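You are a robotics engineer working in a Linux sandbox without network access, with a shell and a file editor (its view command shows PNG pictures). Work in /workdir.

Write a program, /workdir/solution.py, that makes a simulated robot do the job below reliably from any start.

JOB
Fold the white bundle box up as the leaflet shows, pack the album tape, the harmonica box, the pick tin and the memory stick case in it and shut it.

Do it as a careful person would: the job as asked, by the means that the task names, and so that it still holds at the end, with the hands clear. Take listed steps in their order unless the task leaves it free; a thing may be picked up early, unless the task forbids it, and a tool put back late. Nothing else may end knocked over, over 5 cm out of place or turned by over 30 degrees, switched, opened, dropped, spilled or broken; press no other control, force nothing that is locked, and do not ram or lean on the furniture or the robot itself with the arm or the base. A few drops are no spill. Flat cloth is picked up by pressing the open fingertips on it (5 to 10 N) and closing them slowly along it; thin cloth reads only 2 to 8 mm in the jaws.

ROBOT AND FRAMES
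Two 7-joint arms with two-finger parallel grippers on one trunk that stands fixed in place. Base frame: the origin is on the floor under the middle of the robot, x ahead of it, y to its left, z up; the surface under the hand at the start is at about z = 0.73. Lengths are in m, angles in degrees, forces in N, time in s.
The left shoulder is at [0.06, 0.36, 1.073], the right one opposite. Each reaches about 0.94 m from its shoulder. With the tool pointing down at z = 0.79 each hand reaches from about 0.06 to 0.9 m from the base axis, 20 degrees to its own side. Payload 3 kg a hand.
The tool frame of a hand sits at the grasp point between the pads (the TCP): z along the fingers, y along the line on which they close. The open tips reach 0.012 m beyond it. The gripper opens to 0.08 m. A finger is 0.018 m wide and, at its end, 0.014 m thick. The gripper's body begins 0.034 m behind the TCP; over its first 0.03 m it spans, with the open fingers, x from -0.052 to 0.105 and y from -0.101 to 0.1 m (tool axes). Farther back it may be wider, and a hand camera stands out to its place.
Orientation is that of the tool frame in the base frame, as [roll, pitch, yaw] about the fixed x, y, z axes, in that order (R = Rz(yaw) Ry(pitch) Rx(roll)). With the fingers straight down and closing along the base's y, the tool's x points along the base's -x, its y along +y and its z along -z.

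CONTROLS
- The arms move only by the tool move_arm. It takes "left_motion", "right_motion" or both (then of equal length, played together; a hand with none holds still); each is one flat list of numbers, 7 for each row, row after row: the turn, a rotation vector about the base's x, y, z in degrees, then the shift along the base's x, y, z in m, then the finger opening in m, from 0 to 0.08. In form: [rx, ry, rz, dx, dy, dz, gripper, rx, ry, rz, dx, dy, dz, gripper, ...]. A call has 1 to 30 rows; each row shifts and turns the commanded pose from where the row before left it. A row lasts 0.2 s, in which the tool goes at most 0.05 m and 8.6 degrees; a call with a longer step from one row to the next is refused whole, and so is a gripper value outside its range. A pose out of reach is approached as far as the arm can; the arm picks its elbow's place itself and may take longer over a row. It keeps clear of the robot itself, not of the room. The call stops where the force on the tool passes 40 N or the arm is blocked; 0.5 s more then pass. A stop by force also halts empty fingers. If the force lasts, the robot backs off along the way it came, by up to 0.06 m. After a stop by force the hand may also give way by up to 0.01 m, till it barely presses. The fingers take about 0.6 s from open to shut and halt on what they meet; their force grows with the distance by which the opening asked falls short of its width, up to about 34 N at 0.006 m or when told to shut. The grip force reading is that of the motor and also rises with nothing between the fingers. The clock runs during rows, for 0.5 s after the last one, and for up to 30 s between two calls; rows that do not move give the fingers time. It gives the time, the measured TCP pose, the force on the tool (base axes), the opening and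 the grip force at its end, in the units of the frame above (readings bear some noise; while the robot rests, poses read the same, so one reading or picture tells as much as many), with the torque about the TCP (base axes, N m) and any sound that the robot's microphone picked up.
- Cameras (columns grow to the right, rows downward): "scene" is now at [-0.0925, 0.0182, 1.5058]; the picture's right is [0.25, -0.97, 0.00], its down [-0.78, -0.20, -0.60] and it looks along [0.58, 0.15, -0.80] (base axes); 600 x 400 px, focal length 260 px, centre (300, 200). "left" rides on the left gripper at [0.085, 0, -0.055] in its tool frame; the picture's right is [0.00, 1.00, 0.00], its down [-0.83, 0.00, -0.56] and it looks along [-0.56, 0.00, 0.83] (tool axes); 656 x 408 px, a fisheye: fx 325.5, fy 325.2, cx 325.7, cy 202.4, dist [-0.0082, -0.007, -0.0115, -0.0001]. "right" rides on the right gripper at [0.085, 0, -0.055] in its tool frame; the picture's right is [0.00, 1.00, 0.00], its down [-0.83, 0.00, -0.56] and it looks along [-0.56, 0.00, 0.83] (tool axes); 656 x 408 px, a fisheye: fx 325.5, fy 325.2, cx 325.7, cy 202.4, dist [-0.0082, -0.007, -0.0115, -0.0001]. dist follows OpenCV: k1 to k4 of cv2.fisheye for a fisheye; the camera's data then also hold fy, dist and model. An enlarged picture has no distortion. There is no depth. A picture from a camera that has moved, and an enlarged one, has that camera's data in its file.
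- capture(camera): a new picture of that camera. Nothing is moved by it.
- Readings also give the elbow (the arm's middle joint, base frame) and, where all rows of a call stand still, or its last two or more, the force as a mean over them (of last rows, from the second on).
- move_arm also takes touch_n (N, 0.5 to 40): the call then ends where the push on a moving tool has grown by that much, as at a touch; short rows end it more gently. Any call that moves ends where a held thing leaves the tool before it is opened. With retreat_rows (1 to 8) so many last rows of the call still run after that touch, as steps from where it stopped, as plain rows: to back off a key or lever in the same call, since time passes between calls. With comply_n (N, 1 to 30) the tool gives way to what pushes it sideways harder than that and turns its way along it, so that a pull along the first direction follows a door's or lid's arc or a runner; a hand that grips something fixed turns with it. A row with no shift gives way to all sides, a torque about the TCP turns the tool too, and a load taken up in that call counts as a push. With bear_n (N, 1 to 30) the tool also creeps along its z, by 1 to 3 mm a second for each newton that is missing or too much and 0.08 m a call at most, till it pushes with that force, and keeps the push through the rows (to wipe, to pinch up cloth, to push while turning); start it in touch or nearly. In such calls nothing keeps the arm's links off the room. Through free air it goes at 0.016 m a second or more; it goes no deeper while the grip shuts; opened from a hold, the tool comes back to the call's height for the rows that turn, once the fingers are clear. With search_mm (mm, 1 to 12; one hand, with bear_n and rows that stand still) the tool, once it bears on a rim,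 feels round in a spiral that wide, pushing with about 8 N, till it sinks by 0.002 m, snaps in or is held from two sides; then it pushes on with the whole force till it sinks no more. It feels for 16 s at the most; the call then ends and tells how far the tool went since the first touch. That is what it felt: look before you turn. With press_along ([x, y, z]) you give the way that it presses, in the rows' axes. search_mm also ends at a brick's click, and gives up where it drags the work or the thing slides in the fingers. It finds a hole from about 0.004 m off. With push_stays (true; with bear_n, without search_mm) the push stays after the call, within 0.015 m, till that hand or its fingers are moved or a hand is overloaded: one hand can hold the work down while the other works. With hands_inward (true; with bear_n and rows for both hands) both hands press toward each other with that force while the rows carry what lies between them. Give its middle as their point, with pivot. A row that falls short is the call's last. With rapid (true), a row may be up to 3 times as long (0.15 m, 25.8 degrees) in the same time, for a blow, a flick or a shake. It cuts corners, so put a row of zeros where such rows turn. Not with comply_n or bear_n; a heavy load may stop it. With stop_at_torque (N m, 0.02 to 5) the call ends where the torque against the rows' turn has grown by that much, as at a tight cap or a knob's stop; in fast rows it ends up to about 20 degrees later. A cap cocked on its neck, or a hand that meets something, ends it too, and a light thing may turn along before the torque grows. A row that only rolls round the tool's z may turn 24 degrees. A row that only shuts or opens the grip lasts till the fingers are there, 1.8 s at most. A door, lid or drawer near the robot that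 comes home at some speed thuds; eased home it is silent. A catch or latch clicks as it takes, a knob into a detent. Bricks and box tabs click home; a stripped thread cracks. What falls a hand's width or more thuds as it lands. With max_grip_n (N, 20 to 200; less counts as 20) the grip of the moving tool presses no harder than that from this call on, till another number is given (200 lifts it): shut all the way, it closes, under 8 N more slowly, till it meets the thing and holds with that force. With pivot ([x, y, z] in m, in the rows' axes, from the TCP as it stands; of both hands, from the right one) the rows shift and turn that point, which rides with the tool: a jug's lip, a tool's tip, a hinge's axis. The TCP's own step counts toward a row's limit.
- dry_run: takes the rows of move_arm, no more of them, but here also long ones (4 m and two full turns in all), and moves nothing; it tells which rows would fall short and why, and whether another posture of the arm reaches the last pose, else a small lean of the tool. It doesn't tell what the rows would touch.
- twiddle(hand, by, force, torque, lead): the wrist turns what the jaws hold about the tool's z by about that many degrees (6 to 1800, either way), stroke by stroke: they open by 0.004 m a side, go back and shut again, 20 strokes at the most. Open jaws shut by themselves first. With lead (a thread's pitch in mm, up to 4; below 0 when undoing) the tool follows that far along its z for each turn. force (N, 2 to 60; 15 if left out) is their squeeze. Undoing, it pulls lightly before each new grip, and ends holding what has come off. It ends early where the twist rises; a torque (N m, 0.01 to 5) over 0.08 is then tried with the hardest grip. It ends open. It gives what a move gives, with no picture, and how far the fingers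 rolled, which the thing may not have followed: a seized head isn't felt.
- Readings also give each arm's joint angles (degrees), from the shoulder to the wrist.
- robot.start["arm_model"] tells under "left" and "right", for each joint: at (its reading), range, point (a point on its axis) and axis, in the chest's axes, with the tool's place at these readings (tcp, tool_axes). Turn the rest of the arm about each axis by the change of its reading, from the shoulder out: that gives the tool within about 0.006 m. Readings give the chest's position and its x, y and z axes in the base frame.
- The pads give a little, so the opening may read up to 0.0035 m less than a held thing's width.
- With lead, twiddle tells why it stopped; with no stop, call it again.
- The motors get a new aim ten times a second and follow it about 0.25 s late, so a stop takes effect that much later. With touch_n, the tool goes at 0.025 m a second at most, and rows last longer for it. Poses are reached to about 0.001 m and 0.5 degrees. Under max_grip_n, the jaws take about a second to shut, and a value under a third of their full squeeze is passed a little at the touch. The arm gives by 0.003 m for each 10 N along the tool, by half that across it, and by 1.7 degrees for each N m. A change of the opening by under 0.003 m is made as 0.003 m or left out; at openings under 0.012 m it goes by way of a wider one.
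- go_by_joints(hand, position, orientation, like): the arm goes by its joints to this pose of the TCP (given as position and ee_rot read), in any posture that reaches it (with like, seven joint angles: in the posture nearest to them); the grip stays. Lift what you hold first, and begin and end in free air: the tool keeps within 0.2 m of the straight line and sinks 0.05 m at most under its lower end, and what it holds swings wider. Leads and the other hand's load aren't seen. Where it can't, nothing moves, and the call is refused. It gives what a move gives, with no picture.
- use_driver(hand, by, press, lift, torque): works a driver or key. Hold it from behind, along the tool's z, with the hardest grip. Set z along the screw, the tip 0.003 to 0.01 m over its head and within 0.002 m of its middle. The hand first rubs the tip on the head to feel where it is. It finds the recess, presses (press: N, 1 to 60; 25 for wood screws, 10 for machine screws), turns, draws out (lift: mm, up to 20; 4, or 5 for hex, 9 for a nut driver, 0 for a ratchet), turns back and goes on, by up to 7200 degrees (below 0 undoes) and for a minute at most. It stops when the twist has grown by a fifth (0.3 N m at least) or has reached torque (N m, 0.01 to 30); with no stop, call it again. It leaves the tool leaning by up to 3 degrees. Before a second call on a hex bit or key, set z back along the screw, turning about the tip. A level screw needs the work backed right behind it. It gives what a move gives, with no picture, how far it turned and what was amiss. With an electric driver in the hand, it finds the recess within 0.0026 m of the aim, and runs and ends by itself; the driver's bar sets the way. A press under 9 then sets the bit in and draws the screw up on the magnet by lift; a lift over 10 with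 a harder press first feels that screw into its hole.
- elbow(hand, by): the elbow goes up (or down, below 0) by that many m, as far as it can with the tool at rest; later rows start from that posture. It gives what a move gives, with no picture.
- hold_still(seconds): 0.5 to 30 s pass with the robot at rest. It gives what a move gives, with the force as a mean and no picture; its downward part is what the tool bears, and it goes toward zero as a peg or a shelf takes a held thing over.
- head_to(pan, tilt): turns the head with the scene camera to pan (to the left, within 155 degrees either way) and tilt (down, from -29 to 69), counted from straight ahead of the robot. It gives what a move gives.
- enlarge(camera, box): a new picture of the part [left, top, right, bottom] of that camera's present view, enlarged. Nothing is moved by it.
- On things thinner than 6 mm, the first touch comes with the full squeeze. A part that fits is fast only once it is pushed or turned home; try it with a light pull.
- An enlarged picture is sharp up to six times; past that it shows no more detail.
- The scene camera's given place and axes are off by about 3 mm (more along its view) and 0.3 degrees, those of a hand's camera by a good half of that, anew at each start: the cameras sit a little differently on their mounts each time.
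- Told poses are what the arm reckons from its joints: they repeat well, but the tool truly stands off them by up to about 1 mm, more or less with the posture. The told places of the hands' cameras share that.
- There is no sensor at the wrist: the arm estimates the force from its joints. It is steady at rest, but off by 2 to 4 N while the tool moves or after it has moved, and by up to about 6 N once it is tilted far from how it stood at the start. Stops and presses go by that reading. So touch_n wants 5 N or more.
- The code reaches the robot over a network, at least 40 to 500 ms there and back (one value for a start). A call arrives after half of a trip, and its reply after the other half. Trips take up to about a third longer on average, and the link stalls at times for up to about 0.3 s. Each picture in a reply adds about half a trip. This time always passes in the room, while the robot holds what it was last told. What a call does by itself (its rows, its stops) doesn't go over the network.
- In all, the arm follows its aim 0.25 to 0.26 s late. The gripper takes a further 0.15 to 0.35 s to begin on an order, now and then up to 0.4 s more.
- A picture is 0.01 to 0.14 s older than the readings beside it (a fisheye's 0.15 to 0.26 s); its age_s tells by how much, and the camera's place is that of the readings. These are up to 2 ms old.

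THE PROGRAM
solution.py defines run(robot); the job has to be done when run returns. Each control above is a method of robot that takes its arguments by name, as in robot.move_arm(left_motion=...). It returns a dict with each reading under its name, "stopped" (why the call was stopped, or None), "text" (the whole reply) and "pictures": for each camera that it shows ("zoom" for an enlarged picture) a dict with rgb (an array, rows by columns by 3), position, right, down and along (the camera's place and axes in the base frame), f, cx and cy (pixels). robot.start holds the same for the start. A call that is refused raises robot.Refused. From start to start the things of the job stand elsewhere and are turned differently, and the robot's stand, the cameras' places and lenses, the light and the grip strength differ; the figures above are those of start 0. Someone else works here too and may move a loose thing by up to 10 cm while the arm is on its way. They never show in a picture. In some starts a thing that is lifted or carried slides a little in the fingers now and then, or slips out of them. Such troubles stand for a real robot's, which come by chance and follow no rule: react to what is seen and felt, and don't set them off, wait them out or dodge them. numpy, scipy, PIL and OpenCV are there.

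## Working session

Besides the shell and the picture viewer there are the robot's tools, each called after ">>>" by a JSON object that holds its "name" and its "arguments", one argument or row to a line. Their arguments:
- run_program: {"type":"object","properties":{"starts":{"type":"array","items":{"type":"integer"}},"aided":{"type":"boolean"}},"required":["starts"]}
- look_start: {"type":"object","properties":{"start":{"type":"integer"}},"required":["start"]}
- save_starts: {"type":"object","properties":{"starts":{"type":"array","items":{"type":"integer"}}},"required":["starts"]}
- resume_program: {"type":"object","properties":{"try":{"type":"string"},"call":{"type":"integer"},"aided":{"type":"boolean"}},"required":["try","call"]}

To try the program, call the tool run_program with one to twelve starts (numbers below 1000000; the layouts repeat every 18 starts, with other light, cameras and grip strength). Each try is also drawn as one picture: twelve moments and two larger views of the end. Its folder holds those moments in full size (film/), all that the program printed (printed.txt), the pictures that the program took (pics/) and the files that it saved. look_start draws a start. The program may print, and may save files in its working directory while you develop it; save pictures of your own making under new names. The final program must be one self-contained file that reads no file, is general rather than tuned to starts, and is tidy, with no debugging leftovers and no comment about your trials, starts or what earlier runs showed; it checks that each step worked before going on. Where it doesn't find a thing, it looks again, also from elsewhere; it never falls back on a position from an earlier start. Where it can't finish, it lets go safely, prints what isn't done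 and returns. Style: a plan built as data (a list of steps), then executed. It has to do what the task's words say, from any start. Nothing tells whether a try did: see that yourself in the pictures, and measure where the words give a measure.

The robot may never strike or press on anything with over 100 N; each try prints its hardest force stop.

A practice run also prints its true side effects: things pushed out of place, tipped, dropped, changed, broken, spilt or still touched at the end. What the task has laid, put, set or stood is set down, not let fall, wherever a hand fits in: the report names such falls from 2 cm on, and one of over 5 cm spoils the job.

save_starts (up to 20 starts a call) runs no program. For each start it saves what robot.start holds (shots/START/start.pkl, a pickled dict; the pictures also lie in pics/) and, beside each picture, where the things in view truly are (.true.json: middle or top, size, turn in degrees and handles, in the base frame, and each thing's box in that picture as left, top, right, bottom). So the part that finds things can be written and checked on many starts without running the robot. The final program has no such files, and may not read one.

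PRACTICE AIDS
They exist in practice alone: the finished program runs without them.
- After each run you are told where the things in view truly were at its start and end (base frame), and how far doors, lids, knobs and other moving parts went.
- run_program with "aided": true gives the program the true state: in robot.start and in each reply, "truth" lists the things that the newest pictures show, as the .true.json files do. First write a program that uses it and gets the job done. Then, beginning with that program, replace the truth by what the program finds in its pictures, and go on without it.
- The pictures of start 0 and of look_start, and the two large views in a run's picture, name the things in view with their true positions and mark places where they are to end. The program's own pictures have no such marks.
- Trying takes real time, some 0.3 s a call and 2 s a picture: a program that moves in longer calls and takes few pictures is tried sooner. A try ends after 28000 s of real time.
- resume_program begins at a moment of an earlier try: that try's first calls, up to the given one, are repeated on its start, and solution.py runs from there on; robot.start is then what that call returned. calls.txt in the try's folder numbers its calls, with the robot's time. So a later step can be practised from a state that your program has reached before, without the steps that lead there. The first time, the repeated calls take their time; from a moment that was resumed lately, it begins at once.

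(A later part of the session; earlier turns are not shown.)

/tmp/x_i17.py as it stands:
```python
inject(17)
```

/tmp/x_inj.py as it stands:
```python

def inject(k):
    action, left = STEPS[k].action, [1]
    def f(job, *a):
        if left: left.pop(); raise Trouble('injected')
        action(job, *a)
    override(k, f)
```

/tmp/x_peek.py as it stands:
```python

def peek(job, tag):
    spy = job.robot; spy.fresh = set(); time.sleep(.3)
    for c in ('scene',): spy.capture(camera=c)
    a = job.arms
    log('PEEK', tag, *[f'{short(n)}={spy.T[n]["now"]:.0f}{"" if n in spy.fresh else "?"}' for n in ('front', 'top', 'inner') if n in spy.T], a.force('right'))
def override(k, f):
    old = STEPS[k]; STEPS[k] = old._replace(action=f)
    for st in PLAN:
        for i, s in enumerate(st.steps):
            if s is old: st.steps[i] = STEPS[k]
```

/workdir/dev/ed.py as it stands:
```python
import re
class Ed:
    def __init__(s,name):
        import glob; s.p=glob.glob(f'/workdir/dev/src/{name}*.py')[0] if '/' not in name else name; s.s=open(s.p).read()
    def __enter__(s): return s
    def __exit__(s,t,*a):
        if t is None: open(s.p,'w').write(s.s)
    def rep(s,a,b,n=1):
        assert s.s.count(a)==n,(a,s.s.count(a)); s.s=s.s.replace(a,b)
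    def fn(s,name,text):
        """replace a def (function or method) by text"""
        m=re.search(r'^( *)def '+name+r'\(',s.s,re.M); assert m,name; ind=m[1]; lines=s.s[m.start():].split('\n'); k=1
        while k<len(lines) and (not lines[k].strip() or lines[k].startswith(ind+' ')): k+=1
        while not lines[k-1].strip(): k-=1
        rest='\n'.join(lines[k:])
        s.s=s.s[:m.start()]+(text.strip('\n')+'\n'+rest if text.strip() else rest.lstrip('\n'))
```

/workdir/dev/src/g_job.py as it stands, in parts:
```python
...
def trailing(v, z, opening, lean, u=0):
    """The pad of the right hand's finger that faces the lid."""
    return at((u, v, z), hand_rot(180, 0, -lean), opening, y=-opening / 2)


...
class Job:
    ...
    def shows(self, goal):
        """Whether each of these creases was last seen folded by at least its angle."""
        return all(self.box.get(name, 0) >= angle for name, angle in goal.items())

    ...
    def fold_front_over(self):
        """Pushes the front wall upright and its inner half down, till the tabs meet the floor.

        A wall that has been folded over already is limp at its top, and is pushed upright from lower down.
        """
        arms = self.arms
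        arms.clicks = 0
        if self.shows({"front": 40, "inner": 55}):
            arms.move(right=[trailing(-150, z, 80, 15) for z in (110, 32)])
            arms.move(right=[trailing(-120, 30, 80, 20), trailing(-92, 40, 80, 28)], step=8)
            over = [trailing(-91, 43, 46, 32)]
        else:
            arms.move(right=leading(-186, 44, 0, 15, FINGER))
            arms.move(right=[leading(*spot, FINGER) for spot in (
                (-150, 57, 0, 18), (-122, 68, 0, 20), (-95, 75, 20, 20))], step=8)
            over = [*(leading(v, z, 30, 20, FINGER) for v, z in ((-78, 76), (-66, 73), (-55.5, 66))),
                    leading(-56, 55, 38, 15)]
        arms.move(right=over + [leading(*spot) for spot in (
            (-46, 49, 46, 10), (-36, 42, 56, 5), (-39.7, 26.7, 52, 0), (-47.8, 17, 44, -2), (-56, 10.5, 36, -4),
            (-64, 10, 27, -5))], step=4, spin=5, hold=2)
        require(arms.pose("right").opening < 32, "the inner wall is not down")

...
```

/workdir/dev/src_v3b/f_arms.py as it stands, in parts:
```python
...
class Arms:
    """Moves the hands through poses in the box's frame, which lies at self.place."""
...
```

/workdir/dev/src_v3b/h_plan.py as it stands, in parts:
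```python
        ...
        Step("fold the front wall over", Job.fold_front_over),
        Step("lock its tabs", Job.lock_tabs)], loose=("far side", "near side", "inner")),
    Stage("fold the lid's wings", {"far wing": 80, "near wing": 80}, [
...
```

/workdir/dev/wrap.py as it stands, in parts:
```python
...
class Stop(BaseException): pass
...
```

```bash
cd /workdir/runs/144_start228; grep -n "" log.txt | sed -n 1,140p | cut -c1-220
```

```text
1:== 15 raise the front wall (call 130)
2:   131 move t217.5 l p[-5.9 83.2 16.6] f[-3.1 -1.1 22.9] g30.1/0 r p[  -0.1 -163.7   22.7] f[1.2 0.2 2.1] g80.0/0 
3:   132 move t222.9 l p[-5.5 85.9 16.8] f[-2.1  7.1 20.7] g30.1/0 r p[   1.4 -136.1   49.5] f[  0.6 -12.7   8.5] g80.2/0 
4:   133 move t225.5 l p[-5.4 85.6 16.8] f[-2.2  6.6 21.2] g30.1/0 r p[  -1.  -162.    21.9] f[0.  0.4 3. ] g80.0/0 
5:   134 move t230.2 l p[-5.2 85.3 16.9] f[-1.3  5.5 20.6] g30.1/0 r p[  -0.  -135.2   80.2] f[-1.5 -5.8  2.8] g80.0/0 
6:   135 move t234.6 l p[-5.2 85.2 16.9] f[-1.5  5.5 20.7] g30.1/0 r p[ -0.4 -76.6 105.3] f[ 2.4 -3.2  5.5] g45.0/1 
7:   136 move t236.3 l p[-5.2 85.  16.9] f[-1.8  5.6 21.3] g30.1/0 r p[  -1.6 -200.8  110.7] f[ 0.9 -0.4 -0.4] g0.0/34 
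8:   LOOK n161-0 d0.5 0s 138 err -0.3 -1.9 yaw 2.9/3 front=32~1/31 (top 0/6) inner=15~3/10
9:== 16 fold the front wall over (call 138)
10:   139 move t238.2 l p[-4.3 82.9 16.9] f[-2.2  5.  22.4] g30.1/0 r p[  -1.1 -201.    53.5] f[0.4 1.  1.2] g0.0/33 
11:   140 move t241.8 l p[-4.3 82.8 16.9] f[-1.3  4.3 20.9] g30.1/0 r p[  -1.3 -121.2   79. ] f[ 1.4 -2.4  2.1] g19.5/0 
12:   141 move t245.6 l p[-4.3 82.9 16.9] f[-0.7  4.1 20.6] g30.1/0 r p[ -1.2 -74.9  62.9] f[ 1.9 -2.9  7.1] g42.2/0 
13:   142 move t249.4 l p[-4.3 82.6 16.8] f[-0.6  4.  20.5] g30.2/0 r p[ -1.  -73.2  26.9] f[2.3 4.7 6.3] g27.2/1 
14:== 17 lock its tabs (call 142)
15: @ ['take_step:1676'] injected
16: !! fold the ears in and lock the front wall over them: injected
17:   143 move t252.8 l p[-4.3 82.1 16.8] f[-0.1  3.  20.8] g30.2/0 r p[ -2.7 -69.6 190.3] f[ 1.3 -1.   0.9] g37.1/0 
18:   144 move t256.4 l p[ -4.8  92.6 190. ] f[-0.  -0.4  0.4] g40.2/0 r p[ -2.5 -69.2 189.9] f[0.6 1.4 1.8] g37.1/0 
19:   145 go_b t259.7 l p[ 70.3 250.  250.3] f[-0.8  0.3  0.4] g40.2/0 r p[ -2.4 -69.1 189.9] f[ 0.7 -0.1  2. ] g37.1/0 
20:   146 move t261.0 l p[ 70.3 249.9 250.3] f[-1.   0.4  0.4] g60.2/0 r p[ -2.4 -69.1 189.9] f[ 0.6 -0.   1.9] g37.1/0 
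21:   147 go_b t262.5 l p[ 70.3 249.7 250.3] f[-0.7 -0.1  2. ] g60.2/0 r p[ -29.3 -130.2  209.8] f[-0.7 -2.3  0.2] g37.1/0 
22:   148 move t264.0 l p[ 70.3 249.9 250.3] f[-0.7  0.   1.9] g60.2/0 r p[ -30.2 -129.3  209.7] f[-0.1 -1.5  0.3] g60.2/0 
23:   LOOK n419-0 d0.4 40s 151 err 0.3 -1.5 yaw 3.0/3 ns=83~1/83 fs=79~1/80 nfe=94~10/90 ffe=92~10/89 nbe=86~3/? fbe=86~1/? front=56~0/51 (top 0/53) inner=79~1/28
24:== 9 hold the floor down (call 151)
25:   152 move t297.1 l p[144.3  27.4 121.9] f[-0.6 -0.1  2. ] g76.2/0 r p[-119.9 -120.   112.1] f[2.  0.3 2.9] g60.2/0 
26:   153 move t298.6 l p[ 79.2 139.9 131.8] f[ 0.1 -1.4  2.1] g60.2/0 r p[-119.9 -119.6  112. ] f[ 2.5 -1.1  1.4] g60.2/0 
27:   154 go_b t301.3 l p[ 40.  132.5 134.5] f[0.6 0.9 1.6] g60.2/0 r p[-120.1 -119.7  112. ] f[2.4 0.5 0.7] g60.2/0 
28:   155 move t302.3 l p[ 40.2 132.6 134.2] f[1.3 0.6 1.2] g36.2/0 r p[-120.  -119.6  112. ] f[2.5 0.5 0.5] g60.2/0 
29:   156 go_b t305.5 l p[ 40.2 132.6 134.3] f[-0.8  0.1  2.2] g36.2/0 r p[  0.4 -83.  123.7] f[-0.  -0.3  2.4] g60.2/0 
30:   157 move t306.8 l p[ 40.2 132.7 134.2] f[-0.8  0.1  2.2] g36.2/0 r p[ -0.3 -82.2 124.3] f[-0.9 -0.5  2.1] g80.0/0 
31:   LOOK n224-0 d0.4 1s 160 err -0.2 -1.2 yaw 2.8/3 (nfe 94/90) (front 56/51) (top 0/53) (inner 79/28)
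32:   161 move t309.7 l p[ 40.1 132.4 134.3] f[-0.5  0.8  2.2] g36.2/0 r p[ -0.2 -52.   24.8] f[-0.5  1.1  2.2] g80.0/0 
33:   162 move t311.1 l p[ 39.9 132.3 134.5] f[-0.5  0.8  2.2] g36.2/0 r p[  0.4 -51.6  16.7] f[-2.6 -3.  15.4] g80.0/0 
34:== 10 fold the near back ear (call 162)
35:== 11 fold the far back ear (call 162)
36:== 12 hold the sides upright (call 162)
37:   163 move t312.7 l p[16.6 81.6 38.6] f[-1.   0.3  2.7] g10.2/0 r p[  0.5 -51.5  16.7] f[-2.5 -2.5 15.5] g80.0/0 
38:   164 move t315.3 l p[-3.  81.8 21.7] f[-0.9 -1.   9.5] g10.2/0 r p[  0.6 -51.4  16.7] f[-1.4 -1.8 14.5] g80.0/0 
39:   165 move t318.1 l p[-2.9 81.9 21.6] f[-2.1 -0.6 10.1] g10.2/0 r p[-151.9  -47.2   52.4] f[-0.3  1.   0.3] g0.0/33 
40:   166 move t319.8 l p[-2.9 81.9 21.5] f[-2.9 -0.3 10.7] g10.2/0 r p[-121.8  -47.3   55.5] f[0.  0.2 2. ] g0.0/33 
41:   167 move t321.9 l p[-0.6 82.4 16.4] f[-4.3  1.4 22.7] g29.8/0 r p[-133.7  -47.4   56.1] f[ 2.3 -0.6  1.8] g0.0/33 
42:   168 move t323.7 l p[-0.5 82.4 16.4] f[-4.   2.2 22.1] g29.8/0 r p[ -30.9 -131.4  124.4] f[0.7 0.2 2.3] g36.0/0 
43:   LOOK n82-0 d0.8 2s 170 err 1.5 -6.9 yaw 2.9/3 ns=90~15/90 fs=91~1/91 (nfe 94/90) (front 56/46) (top 0/52) (inner 79/28)
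44:== 13 fold the near front ear (call 170)
45:== 14 fold the far front ear (call 170)
46:== 15 raise the front wall (call 170)
47:== 16 fold the front wall over (call 170)
48:   171 move t329.6 l p[-2.8 87.  16.3] f[-3.5  1.3 22.5] g29.8/0 r p[   0.1 -114.7   54.6] f[1.5 1.3 0.8] g80.0/0 
49:   172 move t331.9 l p[-2.8 87.  16.3] f[-3.3  1.6 21.9] g29.9/0 r p[ -0.6 -63.7  70.2] f[ 0.6 -2.3  0.4] g80.0/0 
50:   MOVED 173 white bundle box [ 0. 13.  1.] 0.0
51:   173 move t336.9 l p[-1.7 89.3 18.3] f[0.3 0.9 8.7] g30.1/0 r p[  0.3 -74.6  26.5] f[ 2.1 -1.5  0.8] g29.3/8 stopped in row 22 (left hand): the force on the tool passed its limit at 40 N (the readings are from after
52:   174 move t338.5 l p[-1.  88.4 17.8] f[-1.6  4.7 28.1] g30.1/0 r p[  0.1 -75.1  24.7] f[4.1 3.1 2.1] g29.1/7 
53:== 17 lock its tabs (call 174)
54:   175 move t340.4 l p[-1.1 87.9 17.7] f[-0.3  4.4 28.1] g30.1/0 r p[  0.2 -77.2  22.2] f[ 0.4 -5.7 -0.2] g26.6/42 
55:   176 move t342.2 l p[-1.  88.9 17.9] f[-2.5  7.  29.6] g30.1/0 r p[  0.4 -80.4  24.6] f[ 3.7 -4.7  0.7] g26.4/42 
56:   177 move t343.8 l p[-1.  89.8 18.2] f[-1.3  8.1 29. ] g30.1/0 r p[  0.4 -82.5  25.8] f[ 2.8 -6.1  0.9] g26.4/42 
57:   178 move t345.6 l p[-0.8 90.7 17.9] f[-0.9  9.6 29. ] g30.1/0 r p[  0.2 -84.4  26.8] f[ 2.  -8.2  0.8] g26.4/42 
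58:   179 move t347.4 l p[-1.  89.9 18.1] f[ 0.1  7.5 28.1] g30.1/0 r p[  0.4 -82.8  25.9] f[-1.5 -9.2  2.1] g26.4/42 
59:   180 move t349.1 l p[-0.6 88.9 17.8] f[-2.2  6.1 28.3] g30.1/0 r p[  0.2 -80.8  24. ] f[ 0.8 -7.6  1.1] g26.4/42 
60:   181 move t350.5 l p[-0.6 89.  17.8] f[-1.   6.2 28.8] g30.1/0 r p[  0.7 -79.2  24.6] f[ 2.6 -8.3  2.9] g26.4/42 
61:   182 move t352.2 l p[-0.7 87.4 18. ] f[-0.3  3.4 29. ] g30.1/0 r p[  0.  -77.3  21.7] f[-0.1 -3.4  1.8] g29.6/9 
62:   183 move t353.6 l p[-0.7 87.4 18. ] f[-0.8  3.4 28.4] g30.1/0 r p[ -0.1 -76.4  21.6] f[ 0.2 -5.6  3.4] g29.4/8 
63:   184 move t355.5 l p[-0.7 87.7 18. ] f[-1.3  4.  29.2] g30.1/0 r p[  0.2 -76.4  22.8] f[ 0.6 -4.3  1.1] g26.6/42 
64:   185 move t357.3 l p[-0.5 89.1 17.8] f[-0.1  5.9 29.2] g30.1/0 r p[  0.3 -79.7  24.2] f[ 2.1 -6.9 -1.4] g26.6/42 
65:   186 move t358.9 l p[-0.8 89.9 18.1] f[ 0.8  8.7 28.4] g30.1/0 r p[  0.1 -81.7  26.3] f[ 3.  -7.3 -0.9] g26.6/43 
66:   187 move t360.7 l p[-0.6 90.4 18.1] f[ 1.2 10.6 28.4] g30.1/0 r p[ -0.  -83.7  26.6] f[ 0.1 -6.5 -1.4] g26.6/42 
67:   188 move t362.6 l p[-0.7 89.7 17.9] f[ 0.8  8.9 28.2] g30.1/0 r p[ -0.  -81.8  26.1] f[-1.1 -7.6  0. ] g26.6/43 
68:   189 move t364.2 l p[-0.5 88.8 17.8] f[ 0.3  7.4 28.3] g30.1/0 r p[  0.4 -80.1  24.5] f[-0.9 -6.  -1.1] g26.6/42 
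69:   190 move t365.6 l p[-0.4 88.8 17.8] f[ 0.7  7.5 29. ] g30.1/0 r p[  0.5 -78.6  25.1] f[-0.2 -5.7  1.6] g26.6/42 
70:   191 move t367.4 l p[-0.6 87.6 17.7] f[-1.1  2.4 28.6] g30.1/0 r p[ -0.6 -77.7  22.6] f[ 0.5 -3.7  1.4] g30.1/10 
71:   192 move t368.8 l p[-0.6 87.7 17.7] f[ 0.   2.6 29.7] g30.1/0 r p[ -0.6 -75.2  21.5] f[-1.1 -4.4  1.9] g29.3/8 
72:   193 move t370.2 l p[-0.5 88.  17.7] f[-0.1  3.1 28.8] g30.1/0 r p[ -0.7 -75.4  23.5] f[ 1.2 -3.  -0.2] g26.6/42 
73:   194 move t372.0 l p[-0.6 88.9 17.9] f[-2.   5.2 29. ] g30.1/0 r p[ -0.6 -78.7  25.3] f[ 1.1 -4.7  1.3] g26.6/42 
74:   195 move t373.6 l p[-0.7 89.9 17.8] f[-0.2  7.  29.8] g30.1/0 r p[ -0.5 -80.6  26.8] f[ 0.  -5.  -1.5] g26.6/43 
75:   196 move t375.4 l p[-0.7 90.6 18.2] f[ 0.3  8.8 29.6] g30.1/0 r p[ -0.4 -82.6  27.5] f[ 1.2 -7.3 -1.7] g26.7/43 
76:   197 move t377.2 l p[-0.6 89.8 17.9] f[ 0.1  6.5 29.1] g30.1/0 r p[  0.  -80.9  26.8] f[-1.5 -6.6 -1.4] g26.7/42 
77:   198 move t378.8 l p[-0.6 88.7 17.9] f[ 0.4  4.6 28.8] g30.1/0 r p[ -0.1 -78.7  24.6] f[-0.2 -5.2 -1.2] g26.7/42 
78:   199 move t380.2 l p[-0.7 88.6 17.9] f[ 0.8  4.4 29.9] g30.1/0 r p[  0.1 -77.4  25.1] f[-0.5 -7.   0.3] g26.6/43 
79:   200 move t382.1 l p[-0.7 87.3 17.8] f[ 0.6  2.3 29.8] g30.1/0 r p[ -0.8 -77.4  22.1] f[ 0.8 -6.1  0.8] g29.8/9 
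80:   201 move t383.6 l p[-0.6 87.4 17.8] f[ 1.   2.5 29.1] g30.1/0 r p[ -0.2 -75.4  21.6] f[-0.8 -4.3  1. ] g29.4/8 
81:   202 move t385.5 l p[-0.7 87.7 17.8] f[ 0.1  3.4 29.7] g30.1/0 r p[ -0.3 -75.6  22.9] f[ 2.7 -5.9  0.3] g26.6/43 
82:   203 move t387.3 l p[-0.6 89.  18. ] f[-1.4  6.2 29.9] g30.1/0 r p[ -0.1 -78.6  25.2] f[ 3.4 -4.9 -1.3] g26.6/42 
83:   204 move t388.9 l p[-0.6 89.8 17.9] f[-1.4  7.9 30.9] g30.1/0 r p[ -0.2 -80.7  26.1] f[ 1.2 -6.4 -0.4] g26.6/43 
84:   205 move t390.7 l p[-0.6 90.7 18.1] f[ 0.3  9.5 29.2] g30.1/0 r p[ -0.2 -82.9  27.4] f[-1.6 -5.8 -1.6] g26.6/42 
85:   206 move t392.5 l p[-0.8 89.7 17.9] f[-1.1  7.1 30. ] g30.1/0 r p[ -0.1 -81.   26.4] f[ 1.6 -5.5 -0.4] g26.6/42 
86:   207 move t394.1 l p[-0.5 88.8 18. ] f[-1.7  5.8 29.7] g30.1/0 r p[ -0.1 -78.7  25.2] f[ 0.9 -5.  -0.2] g26.6/43 
87:   208 move t395.5 l p[-0.6 88.6 18. ] f[ 0.5  5.4 28.5] g30.1/0 r p[ -0.1 -77.5  25.5] f[-2.9 -7.4 -1.1] g26.6/42 
88:   209 move t397.2 l p[-0.5 87.5 17.6] f[-1.1  3.4 29.7] g30.1/0 r p[ -0.4 -76.8  22.6] f[-0.7 -4.   1.3] g30.1/10 
89:   210 move t398.6 l p[-0.5 87.5 17.6] f[-1.3  3.4 28.8] g30.1/0 r p[ -0.2 -74.7  21.5] f[-0.5 -4.7  2. ] g29.4/8 
90:   211 move t400.9 l p[-0.6 87.9 17.8] f[ 0.4  4.3 30. ] g30.1/0 r p[ -0.1 -75.4  24. ] f[-0.2 -4.5  0.6] g26.7/43 
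91:   212 move t402.7 l p[-0.5 88.8 17.8] f[-0.8  6.2 29.9] g30.1/0 r p[ -0.1 -78.4  24.9] f[-0.7 -3.5  0.2] g26.7/43 
92:   213 move t404.3 l p[-0.6 89.6 18. ] f[-0.7  7.6 29.7] g30.1/0 r p[ -0.  -80.4  26.4] f[-1.1 -7.1  0.1] g26.7/42 
93:   214 move t406.1 l p[-0.6 90.3 17.9] f[-2.6  9.4 30.4] g30.1/0 r p[  0.1 -82.2  27.2] f[ 1.2 -5.6 -1.9] g26.7/42 
94:   215 move t407.9 l p[-0.7 89.5 17.7] f[-2.5  7.9 29.3] g30.1/0 r p[  0.1 -80.3  26.7] f[ 0.  -7.2 -0.4] g26.7/42 
95:   216 move t409.5 l p[-0.7 88.9 17.9] f[-0.6  6.  28.6] g30.1/0 r p[  0.1 -78.6  24.9] f[ 2.  -5.9  0.4] g26.7/42 
96:   217 move t410.9 l p[-0.7 88.7 17.8] f[-2.5  5.6 27.6] g30.1/0 r p[  0.1 -77.1  25.2] f[ 0.5 -7.   2.5] g26.7/42 
97:   218 move t412.6 l p[-0.5 87.3 17.9] f[-0.6  2.5 29.1] g30.1/0 r p[ -0.5 -75.8  22.7] f[ 2.6 -1.8  1.2] g30.2/6 
98:   219 move t414.1 l p[-0.5 87.2 17.9] f[-0.4  2.4 28.7] g30.1/0 r p[ -0.7 -73.6  22. ] f[ 2.9 -3.9  2. ] g30.1/6 
99:   220 move t415.5 l p[-0.6 88.  17.5] f[-1.2  5.  28.9] g30.1/0 r p[ -0.4 -74.6  24. ] f[ 0.1 -2.9 -0.2] g26.9/34 
100:   221 move t417.3 l p[-0.7 88.8 18. ] f[-1.8  6.9 29.3] g30.1/0 r p[ -0.5 -77.6  25.4] f[ 2.  -6.1 -1.7] g26.7/42 
101:   222 move t418.9 l p[-0.8 89.7 18. ] f[-2.8  8.3 30.6] g30.1/0 r p[ -0.5 -79.7  27. ] f[ 2.3 -4.3 -1.5] g26.7/43 
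102:   223 move t420.7 l p[-0.6 90.3 17.9] f[-2.7  9.9 30.6] g30.1/0 r p[ -0.5 -81.9  27.5] f[ 3.6 -2.9 -1.7] g26.7/42 
103:   224 move t422.5 l p[-0.6 89.4 17.8] f[ 0.4  7.6 28.4] g30.1/0 r p[ -0.3 -80.2  26.4] f[-0.8 -8.6  0.1] g26.7/42 
104:   225 move t424.1 l p[-0.5 88.9 17.7] f[-2.   6.5 30.8] g30.1/0 r p[ -0.6 -78.2  25.9] f[ 2.6 -4.7  0.7] g26.7/42 
105:   226 move t425.6 l p[-0.8 88.4 17.7] f[-1.9  4.9 28. ] g30.1/0 r p[ -0.4 -76.5  25.2] f[ 2.  -6.8  0.4] g26.7/42 
106:   227 move t427.3 l p[-0.8 87.3 17.8] f[-0.4  1.2 28.2] g30.1/0 r p[ -0.1 -76.   22.8] f[ 1.5 -2.6  1.2] g29.8/9 
107:   228 move t428.7 l p[-0.8 87.2 17.8] f[-0.9  0.9 27.6] g30.1/0 r p[ -0.  -74.3  21.8] f[-0.2 -4.6  3.1] g29.8/8 
108:   229 move t430.1 l p[-0.8 87.8 17.8] f[ 0.6  2.5 27.3] g30.1/0 r p[  0.  -75.1  23.4] f[-0.4 -7.3  0.7] g26.7/38 
109:   230 move t431.9 l p[-0.6 88.5 17.8] f[-1.2  4.  28.6] g30.1/0 r p[ -0.1 -77.9  24.7] f[ 1.7 -5.7 -1. ] g26.7/39 
110:   231 move t433.5 l p[-0.7 89.3 18. ] f[-1.6  6.4 29.7] g30.1/0 r p[  0.1 -79.9  26.5] f[ 0.4 -5.4 -1.7] g26.7/38 
111:   232 move t435.3 l p[-0.8 90.3 18. ] f[-1.3  7.9 29.4] g30.1/0 r p[  0.1 -82.2  27.8] f[ 3.4 -5.2 -0.4] g26.7/38 
112:   233 move t437.1 l p[-0.7 89.4 17.9] f[-0.4  5.8 28.6] g30.1/0 r p[  0.1 -79.9  26.5] f[ 0.4 -5.7  0.1] g26.7/38 
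113:   234 move t438.8 l p[-0.8 88.7 17.7] f[ 1.2  4.1 28.3] g30.1/0 r p[ -0.  -78.2  24.8] f[ 0.4 -7.2  0.5] g26.7/39 
114:   235 move t440.2 l p[-0.7 88.5 17.7] f[-0.8  3.8 27.9] g30.1/0 r p[  0.3 -76.8  24.8] f[ 1.  -6.8  3. ] g26.7/39 
115:   236 move t441.9 l p[-0.6 87.3 17.8] f[-2.1  1.6 27.6] g30.1/0 r p[ -0.3 -75.9  22.6] f[ 0.8 -3.9  0.8] g30.4/7 
116:   237 move t443.3 l p[-0.6 87.3 17.8] f[-1.9  1.7 27.8] g30.1/0 r p[ -0.3 -73.4  21.6] f[ 0.6 -4.1  1.9] g29.9/5 
117: !! lock its tabs: the tabs do not click home
118:   238 move t444.7 l p[-0.6 87.8 17.8] f[-1.2  3.  28.5] g30.1/0 r p[ -0.1 -74.7  23.5] f[ 1.8 -4.9  1.2] g26.9/34 
119:   239 move t446.5 l p[-0.8 88.4 17.8] f[-3.3  5.3 29.1] g30.1/0 r p[ -0.2 -77.5  24.9] f[ 4.6 -4.6  0.8] g26.7/43 
120:   240 move t448.1 l p[-0.6 89.2 17.8] f[-3.2  6.5 29.2] g30.1/0 r p[ -0.4 -79.7  25.9] f[ 3.8 -3.8 -2.1] g26.7/43 
121:   241 move t449.9 l p[-0.7 90.  17.9] f[-4.   8.3 29.7] g30.1/0 r p[ -0.2 -81.6  27.1] f[ 1.1 -5.9 -3.4] g26.7/43 
122:   242 move t451.8 l p[-0.6 89.2 17.9] f[-1.3  6.5 27.7] g30.1/0 r p[ -0.3 -79.6  26.2] f[ 1.5 -7.1 -2.6] g26.7/43 
123:   243 move t453.4 l p[-0.8 88.3 17.9] f[-0.6  4.7 28.8] g30.1/0 r p[ -0.4 -77.7  24.8] f[ 1.5 -3.8  0.3] g26.7/42 
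124:   244 move t454.8 l p[-0.8 88.2 17.9] f[-1.7  4.5 29.5] g30.1/0 r p[ -0.4 -76.6  25. ] f[ 0.8 -6.3  1.2] g26.7/43 
125:   245 move t456.5 l p[-0.8 87.1 17.6] f[-0.9  1.5 27.2] g30.1/0 r p[ -0.6 -75.7  22.3] f[ 0.8 -2.9  0.1] g30.1/8 
126:   246 move t457.9 l p[-0.8 87.2 17.6] f[-0.9  1.6 27.3] g30.1/0 r p[ -0.4 -74.1  21.6] f[-1.3 -5.2  1. ] g29.6/7 
127:   247 move t459.3 l p[-0.8 87.6 17.7] f[-0.6  3.3 27.8] g30.1/0 r p[ -0.2 -74.7  22.9] f[ 0.8 -6.9  0.6] g26.7/43 
128:   248 move t461.1 l p[-0.7 88.6 17.6] f[-1.4  5.9 28.8] g30.1/0 r p[ -0.2 -77.6  25.1] f[ 3.5 -3.6 -2. ] g26.7/43 
129:   249 move t462.8 l p[-0.8 89.5 18. ] f[-0.6  7.8 29.3] g30.1/0 r p[ -0.  -79.6  26.4] f[-0.3 -6.  -0.9] g26.7/43 
130:   250 move t464.6 l p[-0.6 90.1 17.9] f[-1.8  9.4 29. ] g30.1/0 r p[  0.1 -81.7  26.8] f[ 0.2 -7.5 -0.8] g26.7/42 
131:   251 move t466.4 l p[-0.7 89.3 17.9] f[-1.6  7.3 28.4] g30.1/0 r p[  0.1 -80.1  26.3] f[ 1.6 -5.7 -1.5] g26.7/42 
132:   252 move t468.0 l p[-0.7 88.6 17.8] f[-1.8  5.7 28.6] g30.1/0 r p[  0.2 -77.9  25.1] f[ 0.1 -4.5 -1. ] g26.7/43 
133:   253 move t469.4 l p[-0.6 88.4 17.8] f[ 0.5  5.5 29.5] g30.1/0 r p[  0.3 -76.4  25.2] f[-1.2 -5.4  3.3] g26.7/42 
134:   254 move t471.1 l p[-0.4 87.2 17.5] f[ 0.1  2.5 27.8] g30.1/0 r p[ -0.3 -75.4  22.8] f[-0.1 -4.8  1.9] g30.6/7 
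135:   255 move t473.3 l p[-0.4 87.2 17.5] f[-0.4  2.2 28. ] g30.1/0 r p[ -0.3 -71.6  21.9] f[ 1.1 -1.   2.8] g32.8/0 
136:   256 move t474.7 l p[-0.4 87.5 17.6] f[ 0.9  4.2 28.3] g30.1/0 r p[ -0.5 -73.3  22.7] f[-1.7 -7.1  2.2] g27.4/24 
137:   257 move t476.5 l p[-0.5 88.6 17.8] f[ 0.3  6.8 28.6] g30.1/0 r p[ -0.4 -77.2  23.9] f[ 3.4 -5.1  1.1] g26.9/41 
138:   258 move t478.1 l p[-0.7 89.5 18. ] f[ 0.3  8.8 28.6] g30.1/0 r p[ -0.5 -79.5  26.6] f[ 1.4 -3.9 -1.1] g26.9/40 
139:   259 move t479.9 l p[-0.8 89.9 18.1] f[-0.5  9.9 28.8] g30.1/0 r p[ -0.6 -81.4  26.7] f[ 3.6 -6.2 -2.3] g26.9/40 
140:   260 move t481.7 l p[-0.7 89.1 18. ] f[ 0.5  8.1 28.3] g30.1/0 r p[ -0.4 -79.5  25.7] f[-0.2 -7.4 -1.9] g26.9/40 
```

```bash
cd /workdir/dev; export OMP_NUM_THREADS=1; cat build.py | head -70; grep -n "go_by\|capture" ../runs/144_start228/calls.txt | sed -n 1,5p | cut -c1-200; sed -n 168,176p ../runs/144_start228/calls.txt | cut -c1-200
```

```text
#!/usr/bin/env python3
# build.py final | build.py [last] | build.py RUN_START first [last] [extra.py]
import sys,glob,pickle,base64
src=''.join(open(f).read() for f in sorted(glob.glob('/workdir/dev/src/*.py'))); a=sys.argv[1:]
extra=''.join(open(x).read() for x in a if x.endswith('.py')); a=[x for x in a if not x.endswith('.py')]
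if a!=['final']:
    res,first,last=None,0,99
    if a and '_' in a[0]:
        r,s=a[0].split('_'); d=f'/workdir/runs/{r}_start{s}'; first=int(a[1]); last=int(a[2]) if len(a)>2 else 99
        c,st=pickle.load(open(d+'/dev.pkl','rb'))['states'][first]; res=(c,base64.b64encode(st).decode()); print('try',d.split('/')[-1],'call',c)
    elif a: last=int(a[0])
    src+=open('/workdir/dev/wrap.py').read()+f'\nRESUME={res!r}\nFIRST,LAST={first},{last}\n'+extra
compile(src,'solution.py','exec'); open('/workdir/solution.py','w').write(src)
1:1 0.4 s capture
2:2 0.6 s capture
3:3 0.8 s capture
5:5 9.5 s capture
6:6 9.7 s capture
168 323.7 s move_arm
169 324.1 s capture
170 324.3 s capture
171 329.6 s move_arm
172 331.9 s move_arm
173 336.9 s move_arm
174 338.5 s move_arm
175 340.4 s move_arm
176 342.2 s move_arm
```

View /workdir/runs/144_start228/film.png

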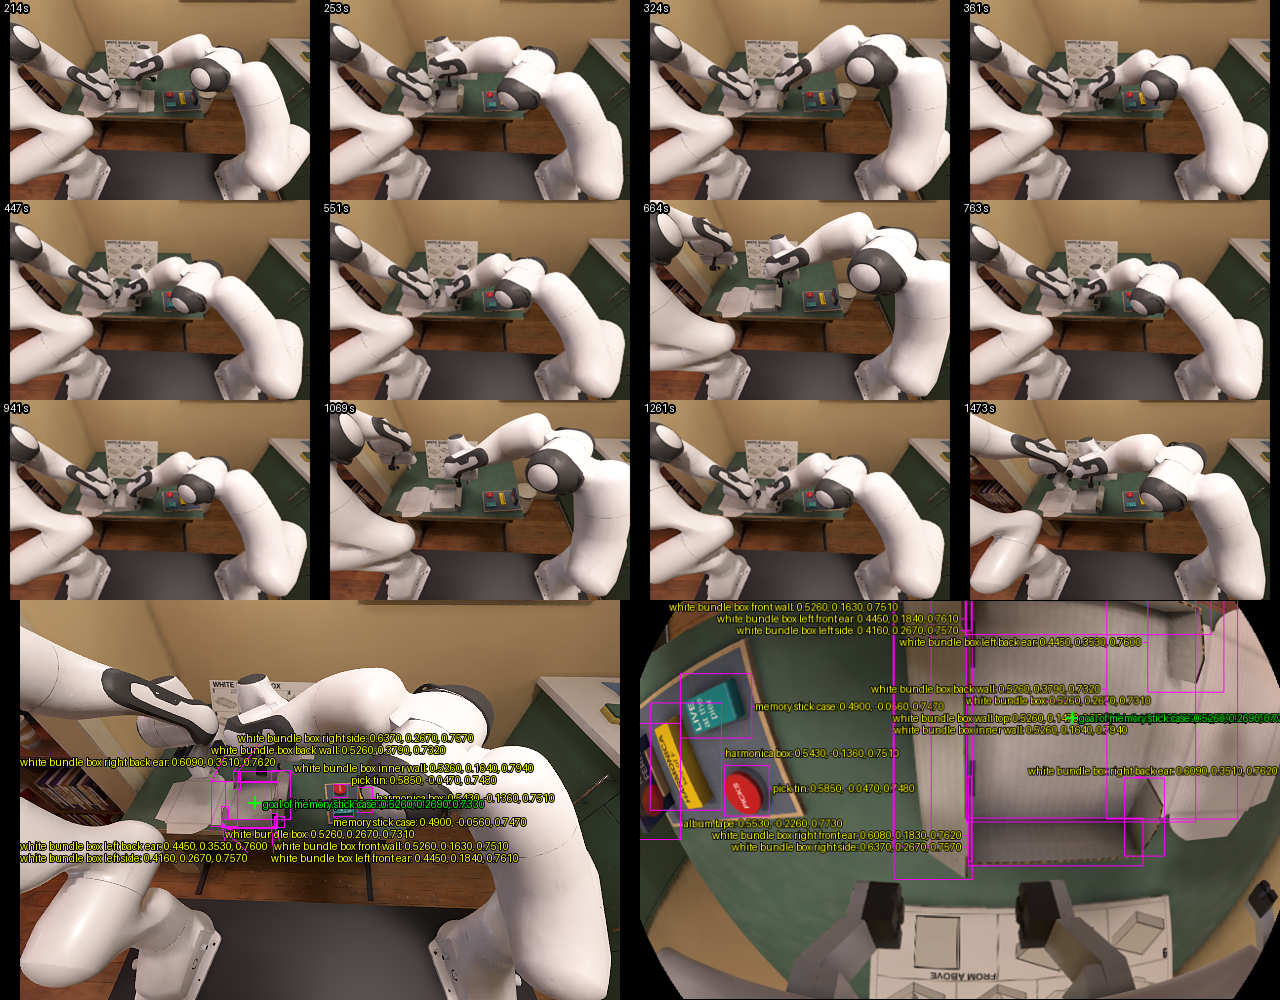

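```bash
cd /workdir/dev; sed -n 95,261p src/c_vision.py
```

```text
def mark_places(marks, index, offset):
    return marks[0][index] + offset[:, None] * marks[3][index]


def find_outline(profiles, _, allowed):
    """The step from card to table on each profile, and whether there is a clear one."""
    green = ndimage.uniform_filter1d(np.clip(greenness(profiles), 0, 0.09), 4, axis=1)
    inner, outer = np.roll(green, 2, 1), np.roll(green, -3, 1)
    lit = np.roll(profiles.min(2), 3, 1) > 45
    step = (outer - inner) * allowed * lit * (inner < 0.04) * (outer > 0.04)
    rows, best = np.arange(len(profiles))[:, None], step.argmax(1)
    window = np.clip(best[:, None] + np.arange(-4, 4), 0, profiles.shape[1] - 1)
    red = profiles[rows, window, 0]
    contrast = red[:, 1] - red[:, -1]
    share = np.clip((red - red[:, -1:]) / np.maximum(contrast, 1)[:, None], 0, 1)
    share[:, 0] = 1
    place = np.where(contrast > 30, window[:, 0] - 0.5 + share.sum(1), best)
    return place, step.max(1) > 0.03


def find_cut_edge(profiles, widths, allowed):
    """The middle of the brown strip on each profile, and whether there is a clear one."""
    brown = ndimage.gaussian_filter1d(np.clip(brownness(profiles), 0, 0.25), 0.8, axis=1)
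    rows, steps = np.arange(len(profiles))[:, None], np.arange(profiles.shape[1])

    def beside(share, more):
        distance = np.rint(widths * share + more).astype(int)[:, None]
        return [brown[rows, np.clip(steps + way * distance, 0, steps[-1])] for way in (1, -1)]

    ridge = ((brown + sum(beside(0.3, 0))) / 3 - np.maximum(*beside(0.5, 2.5))) * allowed
    best = ridge.argmax(1)
    weight = np.maximum(ridge - 0.5 * ridge.max(1, keepdims=True), 0) * (abs(steps - best[:, None]) < 7)
    return (weight @ steps) / (weight.sum(1) + 1e-9), (ridge.max(1) > 0.035) & (widths > 2)


Edges = namedtuple("Edges", "picture index offset normal pixel scale")
PLACE_SPREADS = {"x": 10, "y": 10, "yaw": 3}


class Fit(namedtuple("Fit", "state doubt agreeing conflicting")):
    """A state, how uncertain its fitted entries are, and how many edge points agree or conflict with it."""

    @property
    def merit(self):
        return self.agreeing - 2 * self.conflicting

    @property
    def convincing(self):
        return self.agreeing > 70 and self.conflicting <= 12


def measure_edges(picture, state, reach):
    """Looks for the box's edges within reach (mm) of where the state puts them."""
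    marks, found = edge_marks(placed_panels(state)), []
    steps = np.arange(-48, 49)
    for (index, offset, out), finder in zip(visible_marks(picture, state), (find_outline, find_cut_edge)):
        if not len(index):
            continue
        points = mark_places(marks, index, offset)
        pixel = picture.pixels(points, state)
        along, across, thick = (picture.pixels(points + way, state) - pixel
                                for way in (marks[1][index], out, CARD * marks[3][index]))
        normal = unit(along[:, ::-1] * (1, -1))
        normal *= np.sign(dot(normal, across))[:, None]
        scale = dot(normal, across)
        line = pixel[:, None] + steps[:, None] * normal[:, None]
        colours = np.array([picture.colours(line + k * along[:, None]) for k in np.arange(-3, 3.1, 0.75)])
        inside = ndimage.minimum_filter1d(colours.sum(3).min(0), 9, axis=1) > 12
        allowed = inside & (abs(steps) <= np.clip(reach * scale, 3, 40)[:, None])
        place, clear = finder(colours.mean(0), abs(dot(normal, thick)), allowed)
        pixel = pixel + (place + steps[0])[:, None] * normal
        found.append(Edges(picture, *(a[clear] for a in (index, offset, normal, pixel, scale))))
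    return found


def conflicts(picture, state):
    """How many points just inside the box's outline show the table or the room's floor instead of card."""
    index, offset, out = visible_marks(picture, state)[0]
    points = mark_places(edge_marks(placed_panels(state)), index, offset) - 4 * out
    colours = picture.colours(picture.pixels(points, state)) if len(index) else np.zeros((0, 3))
    return (is_table(colours) | (brownness(colours) > 0.27)).sum()


def fit_box(pictures, guess, spreads, reach=12):
    """Fits the state's entries named in spreads to the pictures."""
    keys, prior = list(spreads), np.array(list(spreads.values()), float)
    start = np.array([guess.get(key, 0.0) for key in keys])
    values = start.copy()

    def misses(values, found):
        state = {**guess, **dict(zip(keys, values))}
        marks = edge_marks(placed_panels(state))
        return np.concatenate([[]] + [
            dot(e.picture.pixels(mark_places(marks, e.index, e.offset), state) - e.pixel, e.normal)
            / (0.5 + 0.3 * e.scale) for e in found])

    for near in np.geomspace(reach, 2, 5):
        state = {**guess, **dict(zip(keys, values))}
        found = [edges for picture in pictures for edges in measure_edges(picture, state, near)]
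        miss = misses(values, found)
        slopes = np.array([(misses(values + 0.01 * step, found) - miss) / 0.01 for step in np.eye(len(keys))]).T
        change = np.zeros(len(keys))
        for width in np.geomspace(2 * near, near / 2, 8):
            weights = 0.25 / (1 + ((miss + slopes @ change) / width) ** 2) ** 2
            information = slopes.T * weights @ slopes + np.diag(prior ** -2)
            change = -np.linalg.solve(information, slopes.T @ (weights * miss) + (values - start) / prior ** 2)
        values = values + change
    state, doubt = {**guess, **dict(zip(keys, values))}, np.diag(np.linalg.inv(information)) ** 0.5
    return Fit(state, dict(zip(keys, doubt)), (abs(miss + slopes @ change) < 1.2).sum(),
               sum(conflicts(picture, state) for picture in pictures))


def fit_creases(pictures, guess, creases, afresh=False):
    """Fits the box's place and these creases. Other angles are tried where the guessed ones lead nowhere."""
    spreads = {**PLACE_SPREADS, **dict.fromkeys(creases, 15)}
    fit = fit_box(pictures, guess, spreads)
    for name in [*creases] * (2 if afresh else 1):
        if afresh or fit.doubt[name] > 3 or fit.conflicting > 12 or abs(fit.state[name] - guess[name]) > 15:
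            for angle in range(0, 101, 20):
                other = fit_box(pictures, {**fit.state, name: angle}, spreads)
                if other.merit > fit.merit + 10 and other.doubt[name] < 2.5:
                    fit = other
    return fit


GRID = 4.0
GRID_X, GRID_Y = np.arange(100, 1000, GRID), np.arange(-600, 1000, GRID)


def top_view(picture, state):
    """The picture laid on the table's plane, with x down the rows and y along them."""
    x, y = np.meshgrid(GRID_X, GRID_Y, indexing="ij")
    return picture.colours(picture.pixels(np.dstack([x, y, 0 * x]), state))


def search_box(picture, guess, span, yaws):
    """Searches round the guess for the place where card lies inside the outline and table outside."""
    view, (index, offset, out) = top_view(picture, guess), visible_marks(picture, guess)[0]
    eye, middle = picture.mount(guess)[0], np.array([guess["x"], guess["y"]])
    points = mark_places(edge_marks(placed_panels(guess)), index, offset)[::2]
    shifts = np.stack(np.meshgrid(*[np.arange(-span, span + 1, 8)] * 2), -1).reshape(-1, 1, 2)
    masks, best, place = ((-7, is_card(view)), (7, is_table(view))), 0, guess
    for yaw in yaws if len(points) else ():
        score = 0
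        for gap, mask in masks:
            ray = points + gap * out[::2] - eye
            shadow = (eye - ray * eye[2] / ray[:, 2:])[:, :2] - middle
            places = shadow @ turn("z", yaw).as_matrix()[:2, :2].T + middle + shifts
            cells = np.clip(np.rint((places - (GRID_X[0], GRID_Y[0])) / GRID), 0, np.array(mask.shape) - 1)
            score = score + mask[tuple(cells.astype(int).transpose(2, 0, 1))] / 2
        score = (score ** 2).mean(1)
        if score.max() > best:
            x, y = middle + shifts[score.argmax(), 0]
            best, place = score.max(), {**guess, "x": x, "y": y, "yaw": guess["yaw"] + yaw}
    return place


def seek_box(pictures, guess, span, turn_span, spreads):
    """Searches one picture after the other for a box that may lie far from the guess."""
    fits = []
    for picture in pictures:
        rough = search_box(picture, guess, span, np.arange(-turn_span, turn_span + 1, 4))
        fits.append(fit_box(pictures, search_box(picture, rough, 24, (-3, 0, 3)), spreads, 20))
        if fits[-1].convincing:
            break
    return max(fits, key=lambda fit: fit.merit)
```

```bash
cd /workdir/dev; export OMP_NUM_THREADS=1; python3 - <<'EOF'
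from ed import Ed
with Ed('g_') as e:
    e.rep('''        if self.shows({"front": 40, "inner": 55}):
            arms.move(right=[trailing(-150, z, 80, 15) for z in (110, 32)])
''', '''        if self.shows({"front": 40}) and self.box.get("top", 0) + self.box["inner"] > 55:
            arms.move(right=[trailing(-150, z, 80, 15) for z in (110, 32)])
''')
with Ed('h_') as e:
    e.rep('''loose=("far side", "near side", "inner"))''', '''loose=("far side", "near side", "top", "inner"))''')
EOF
cat > /tmp/x_r3.py <<'EOF'

move0 = Arms.move
def move(arms, *a, **k):
    if SPY.job.stepno == 16 and SPY.calls > 160 and isinstance(k.get('right'), list):
        for p in k['right']:
            move0(arms, **{**k, 'right': p}); peek(SPY.job, SPY.calls)
    else:
        move0(arms, *a, **k)
Arms.move = move
VERBOSE = True
EOF
cat > /tmp/x_once.py <<'EOF'

def take_step1(job, step, old=take_step):
    if SPY.calls > 260: raise SystemExit
    return old(job, step)
EOF
grep -n "def take_step\|take_step\|SystemExit\|class Stop\|BaseException" wrap.py | head; python3 build.py 138_228 15 17 /tmp/x_peek.py /tmp/x_r3.py /tmp/x_inj.py /tmp/x_i17.py
```

```text
84:class Stop(BaseException): pass
87:take_step0, perform0, run0 = take_step, perform, run
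93:def take_step(job, step):
100:    try: take_step0(job, step)
try 138_start228 call 130
```

```bash
cd /workdir/dev; export OMP_NUM_THREADS=1; cat > /tmp/x_once.py <<'EOF'

send0 = Arms.send
def send(arms, rows, guard):
    if SPY.calls > 235: raise Stop()
    send0(arms, rows, guard)
Arms.send = send
EOF
python3 build.py 138_228 15 17 /tmp/x_peek.py /tmp/x_r3.py /tmp/x_inj.py /tmp/x_i17.py /tmp/x_once.py
```

```text
try 138_start228 call 130
```

>>> {"name": "resume_program", "arguments": {
  "try": "138_start228",
  "call": 130,
  "aided": true
}}

```text
start 228: the program ran to its end; ended at 423 s after 109 calls; force stops 1, the hardest at 40 N; side effects: bundle front is still touched; bundle back is still touched; bundle roll is still touched; bundle inner is still touched; picture: runs/145_start228/film.png
truly, at the start (base frame, m): white bundle box middle [0.576, 0.251, 0.731], turned 30.0 degrees; album tape middle [0.553, -0.226, 0.773], turned -174.0 degrees; white bundle box inside top [0.575, 0.253, 0.733], turned 30.0 degrees; harmonica box middle [0.543, -0.136, 0.751], turned -174.0 degrees; pick tin middle [0.585, -0.047, 0.748], turned -174.0 degrees; memory stick case middle [0.49, -0.056, 0.747], turned -174.0 degrees; bundle goods board middle [0.543, -0.131, 0.742], turned -174.0 degrees; white bundle box left back ear middle [0.406, 0.282, 0.731], turned to 0.0 degrees (shut 90.0, open 0.0); white bundle box back wall middle [0.52, 0.348, 0.731], turned to -0.0 degrees (shut 90.0, open 0.0); white bundle box left side middle [0.461, 0.185, 0.731], turned to 0.0 degrees (shut 90.0, open 0.0); white bundle box left lid wing middle [0.359, 0.383, 0.731], turned to 0.0 degrees (shut 90.0, open 0.0); white bundle box lid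 middle [0.467, 0.441, 0.731], turned to -0.0 degrees (shut 90.0, open 0.0); white bundle box right back ear middle [0.635, 0.414, 0.731], turned to 0.0 degrees (shut 90.0, open 0.0); white bundle box left front ear middle [0.518, 0.088, 0.731], turned to -0.0 degrees (shut 90.0, open 0.0); white bundle box front wall middle [0.632, 0.154, 0.731], turned to -0.0 degrees (shut 90.0, open 0.0); white bundle box right side middle [0.69, 0.317, 0.731], turned to 0.0 degrees (shut 90.0, open 0.0)
truly, at the end (base frame, m): white bundle box middle [0.539, 0.265, 0.732], turned 4.0 degrees; white bundle box inside top [0.539, 0.266, 0.733], turned 4.0 degrees; pick tin middle [0.585, -0.047, 0.748], turned -174.0 degrees; memory stick case middle [0.49, -0.056, 0.747], turned -174.0 degrees; white bundle box front wall middle [0.545, 0.165, 0.754], turned to 57.7 degrees (shut 90.0, open 0.0); white bundle box inner wall middle [0.545, 0.177, 0.783], turned to 84.2 degrees (shut 90.0, open 0.0); white bundle box back wall middle [0.532, 0.377, 0.731], turned to 0.4 degrees (shut 90.0, open 0.0); white bundle box wall top middle [0.546, 0.152, 0.779], turned to 36.9 degrees (shut 90.0, open 0.0); white bundle box left front ear middle [0.467, 0.177, 0.758], turned to 89.4 degrees (shut 90.0, open 0.0); white bundle box left back ear middle [0.456, 0.346, 0.757], turned to 84.4 degrees (shut 90.0, open 0.0); white bundle box right front ear middle [0.621, 0.187, 0.758], turned to 91.5 degrees (shut 90.0, open 0.0); white bundle box right back ear middle [0.612, 0.354, 0.757], turned to 86.7 degrees (shut 90.0, open 0.0); white bundle box left side middle [0.433, 0.258, 0.758], turned to 90.0 degrees (shut 90.0, open 0.0); white bundle box lid middle [0.526, 0.484, 0.732],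 turned to -0.1 degrees (shut 90.0, open 0.0); white bundle box right side middle [0.645, 0.271, 0.758], turned to 89.9 degrees (shut 90.0, open 0.0); white bundle box left lid wing middle [0.404, 0.479, 0.732], turned to 0.2 degrees (shut 90.0, open 0.0)
truly, parts that move: white bundle box left back ear turns from 90 (shut) to 0 (open) degrees: 0 at the start, 0 to 88.9 on the way, 84.4 at the end; white bundle box back wall turns from 90 (shut) to 0 (open) degrees: -0 at the start, -0 to 3.6 on the way, 0.4 at the end; white bundle box left side turns from 90 (shut) to 0 (open) degrees: 0 at the start, 0 to 90.6 on the way, 90 at the end; white bundle box left lid wing turns from 90 (shut) to 0 (open) degrees: 0 at the start, 0 to 0.2 on the way, 0.2 at the end; white bundle box lid turns from 90 (shut) to 0 (open) degrees: -0 at the start, -0.3 to -0 on the way, -0.1 at the end; white bundle box right back ear turns from 90 (shut) to 0 (open) degrees: 0 at the start, 0 to 91 on the way, 86.7 at the end; white bundle box left front ear turns from 90 (shut) to 0 (open) degrees: -0 at the start, -0 to 107.2 on the way, 89.4 at the end; white bundle box front wall turns from 90 (shut) to 0 (open) degrees: -0 at the start, -0.1 to 91.1 on the way, 57.7 at the end
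15 236 err -0.7 -1.8 yaw 2.8/3 (nbe 83/87) front=33~1/32 (top 0/6) inner=12~3/9
16 260 
17 TROUBLE at call 148
 ! fold the ears in and lock the front wall over them: injected
9 323 err 0.7 -0.4 yaw 2.9/3 (nfe 94/89) (top 36/57) (inner 57/34)
10 323 
11 323 
12 336 err 0.7 -13.6 yaw 2.8/3 ns=90~15/89 fs=90~1/90 (front 52/41) (top 36/57) (inner 57/34)
13 336 
14 336 
15 336 
16 362 
END ns=90 fs=90 nfe=89 ffe=92 nbe=84 fbe=87 front=58 top=37 inner=84 back=0 lid=-0 nw=0 fw=0 flap=0
```

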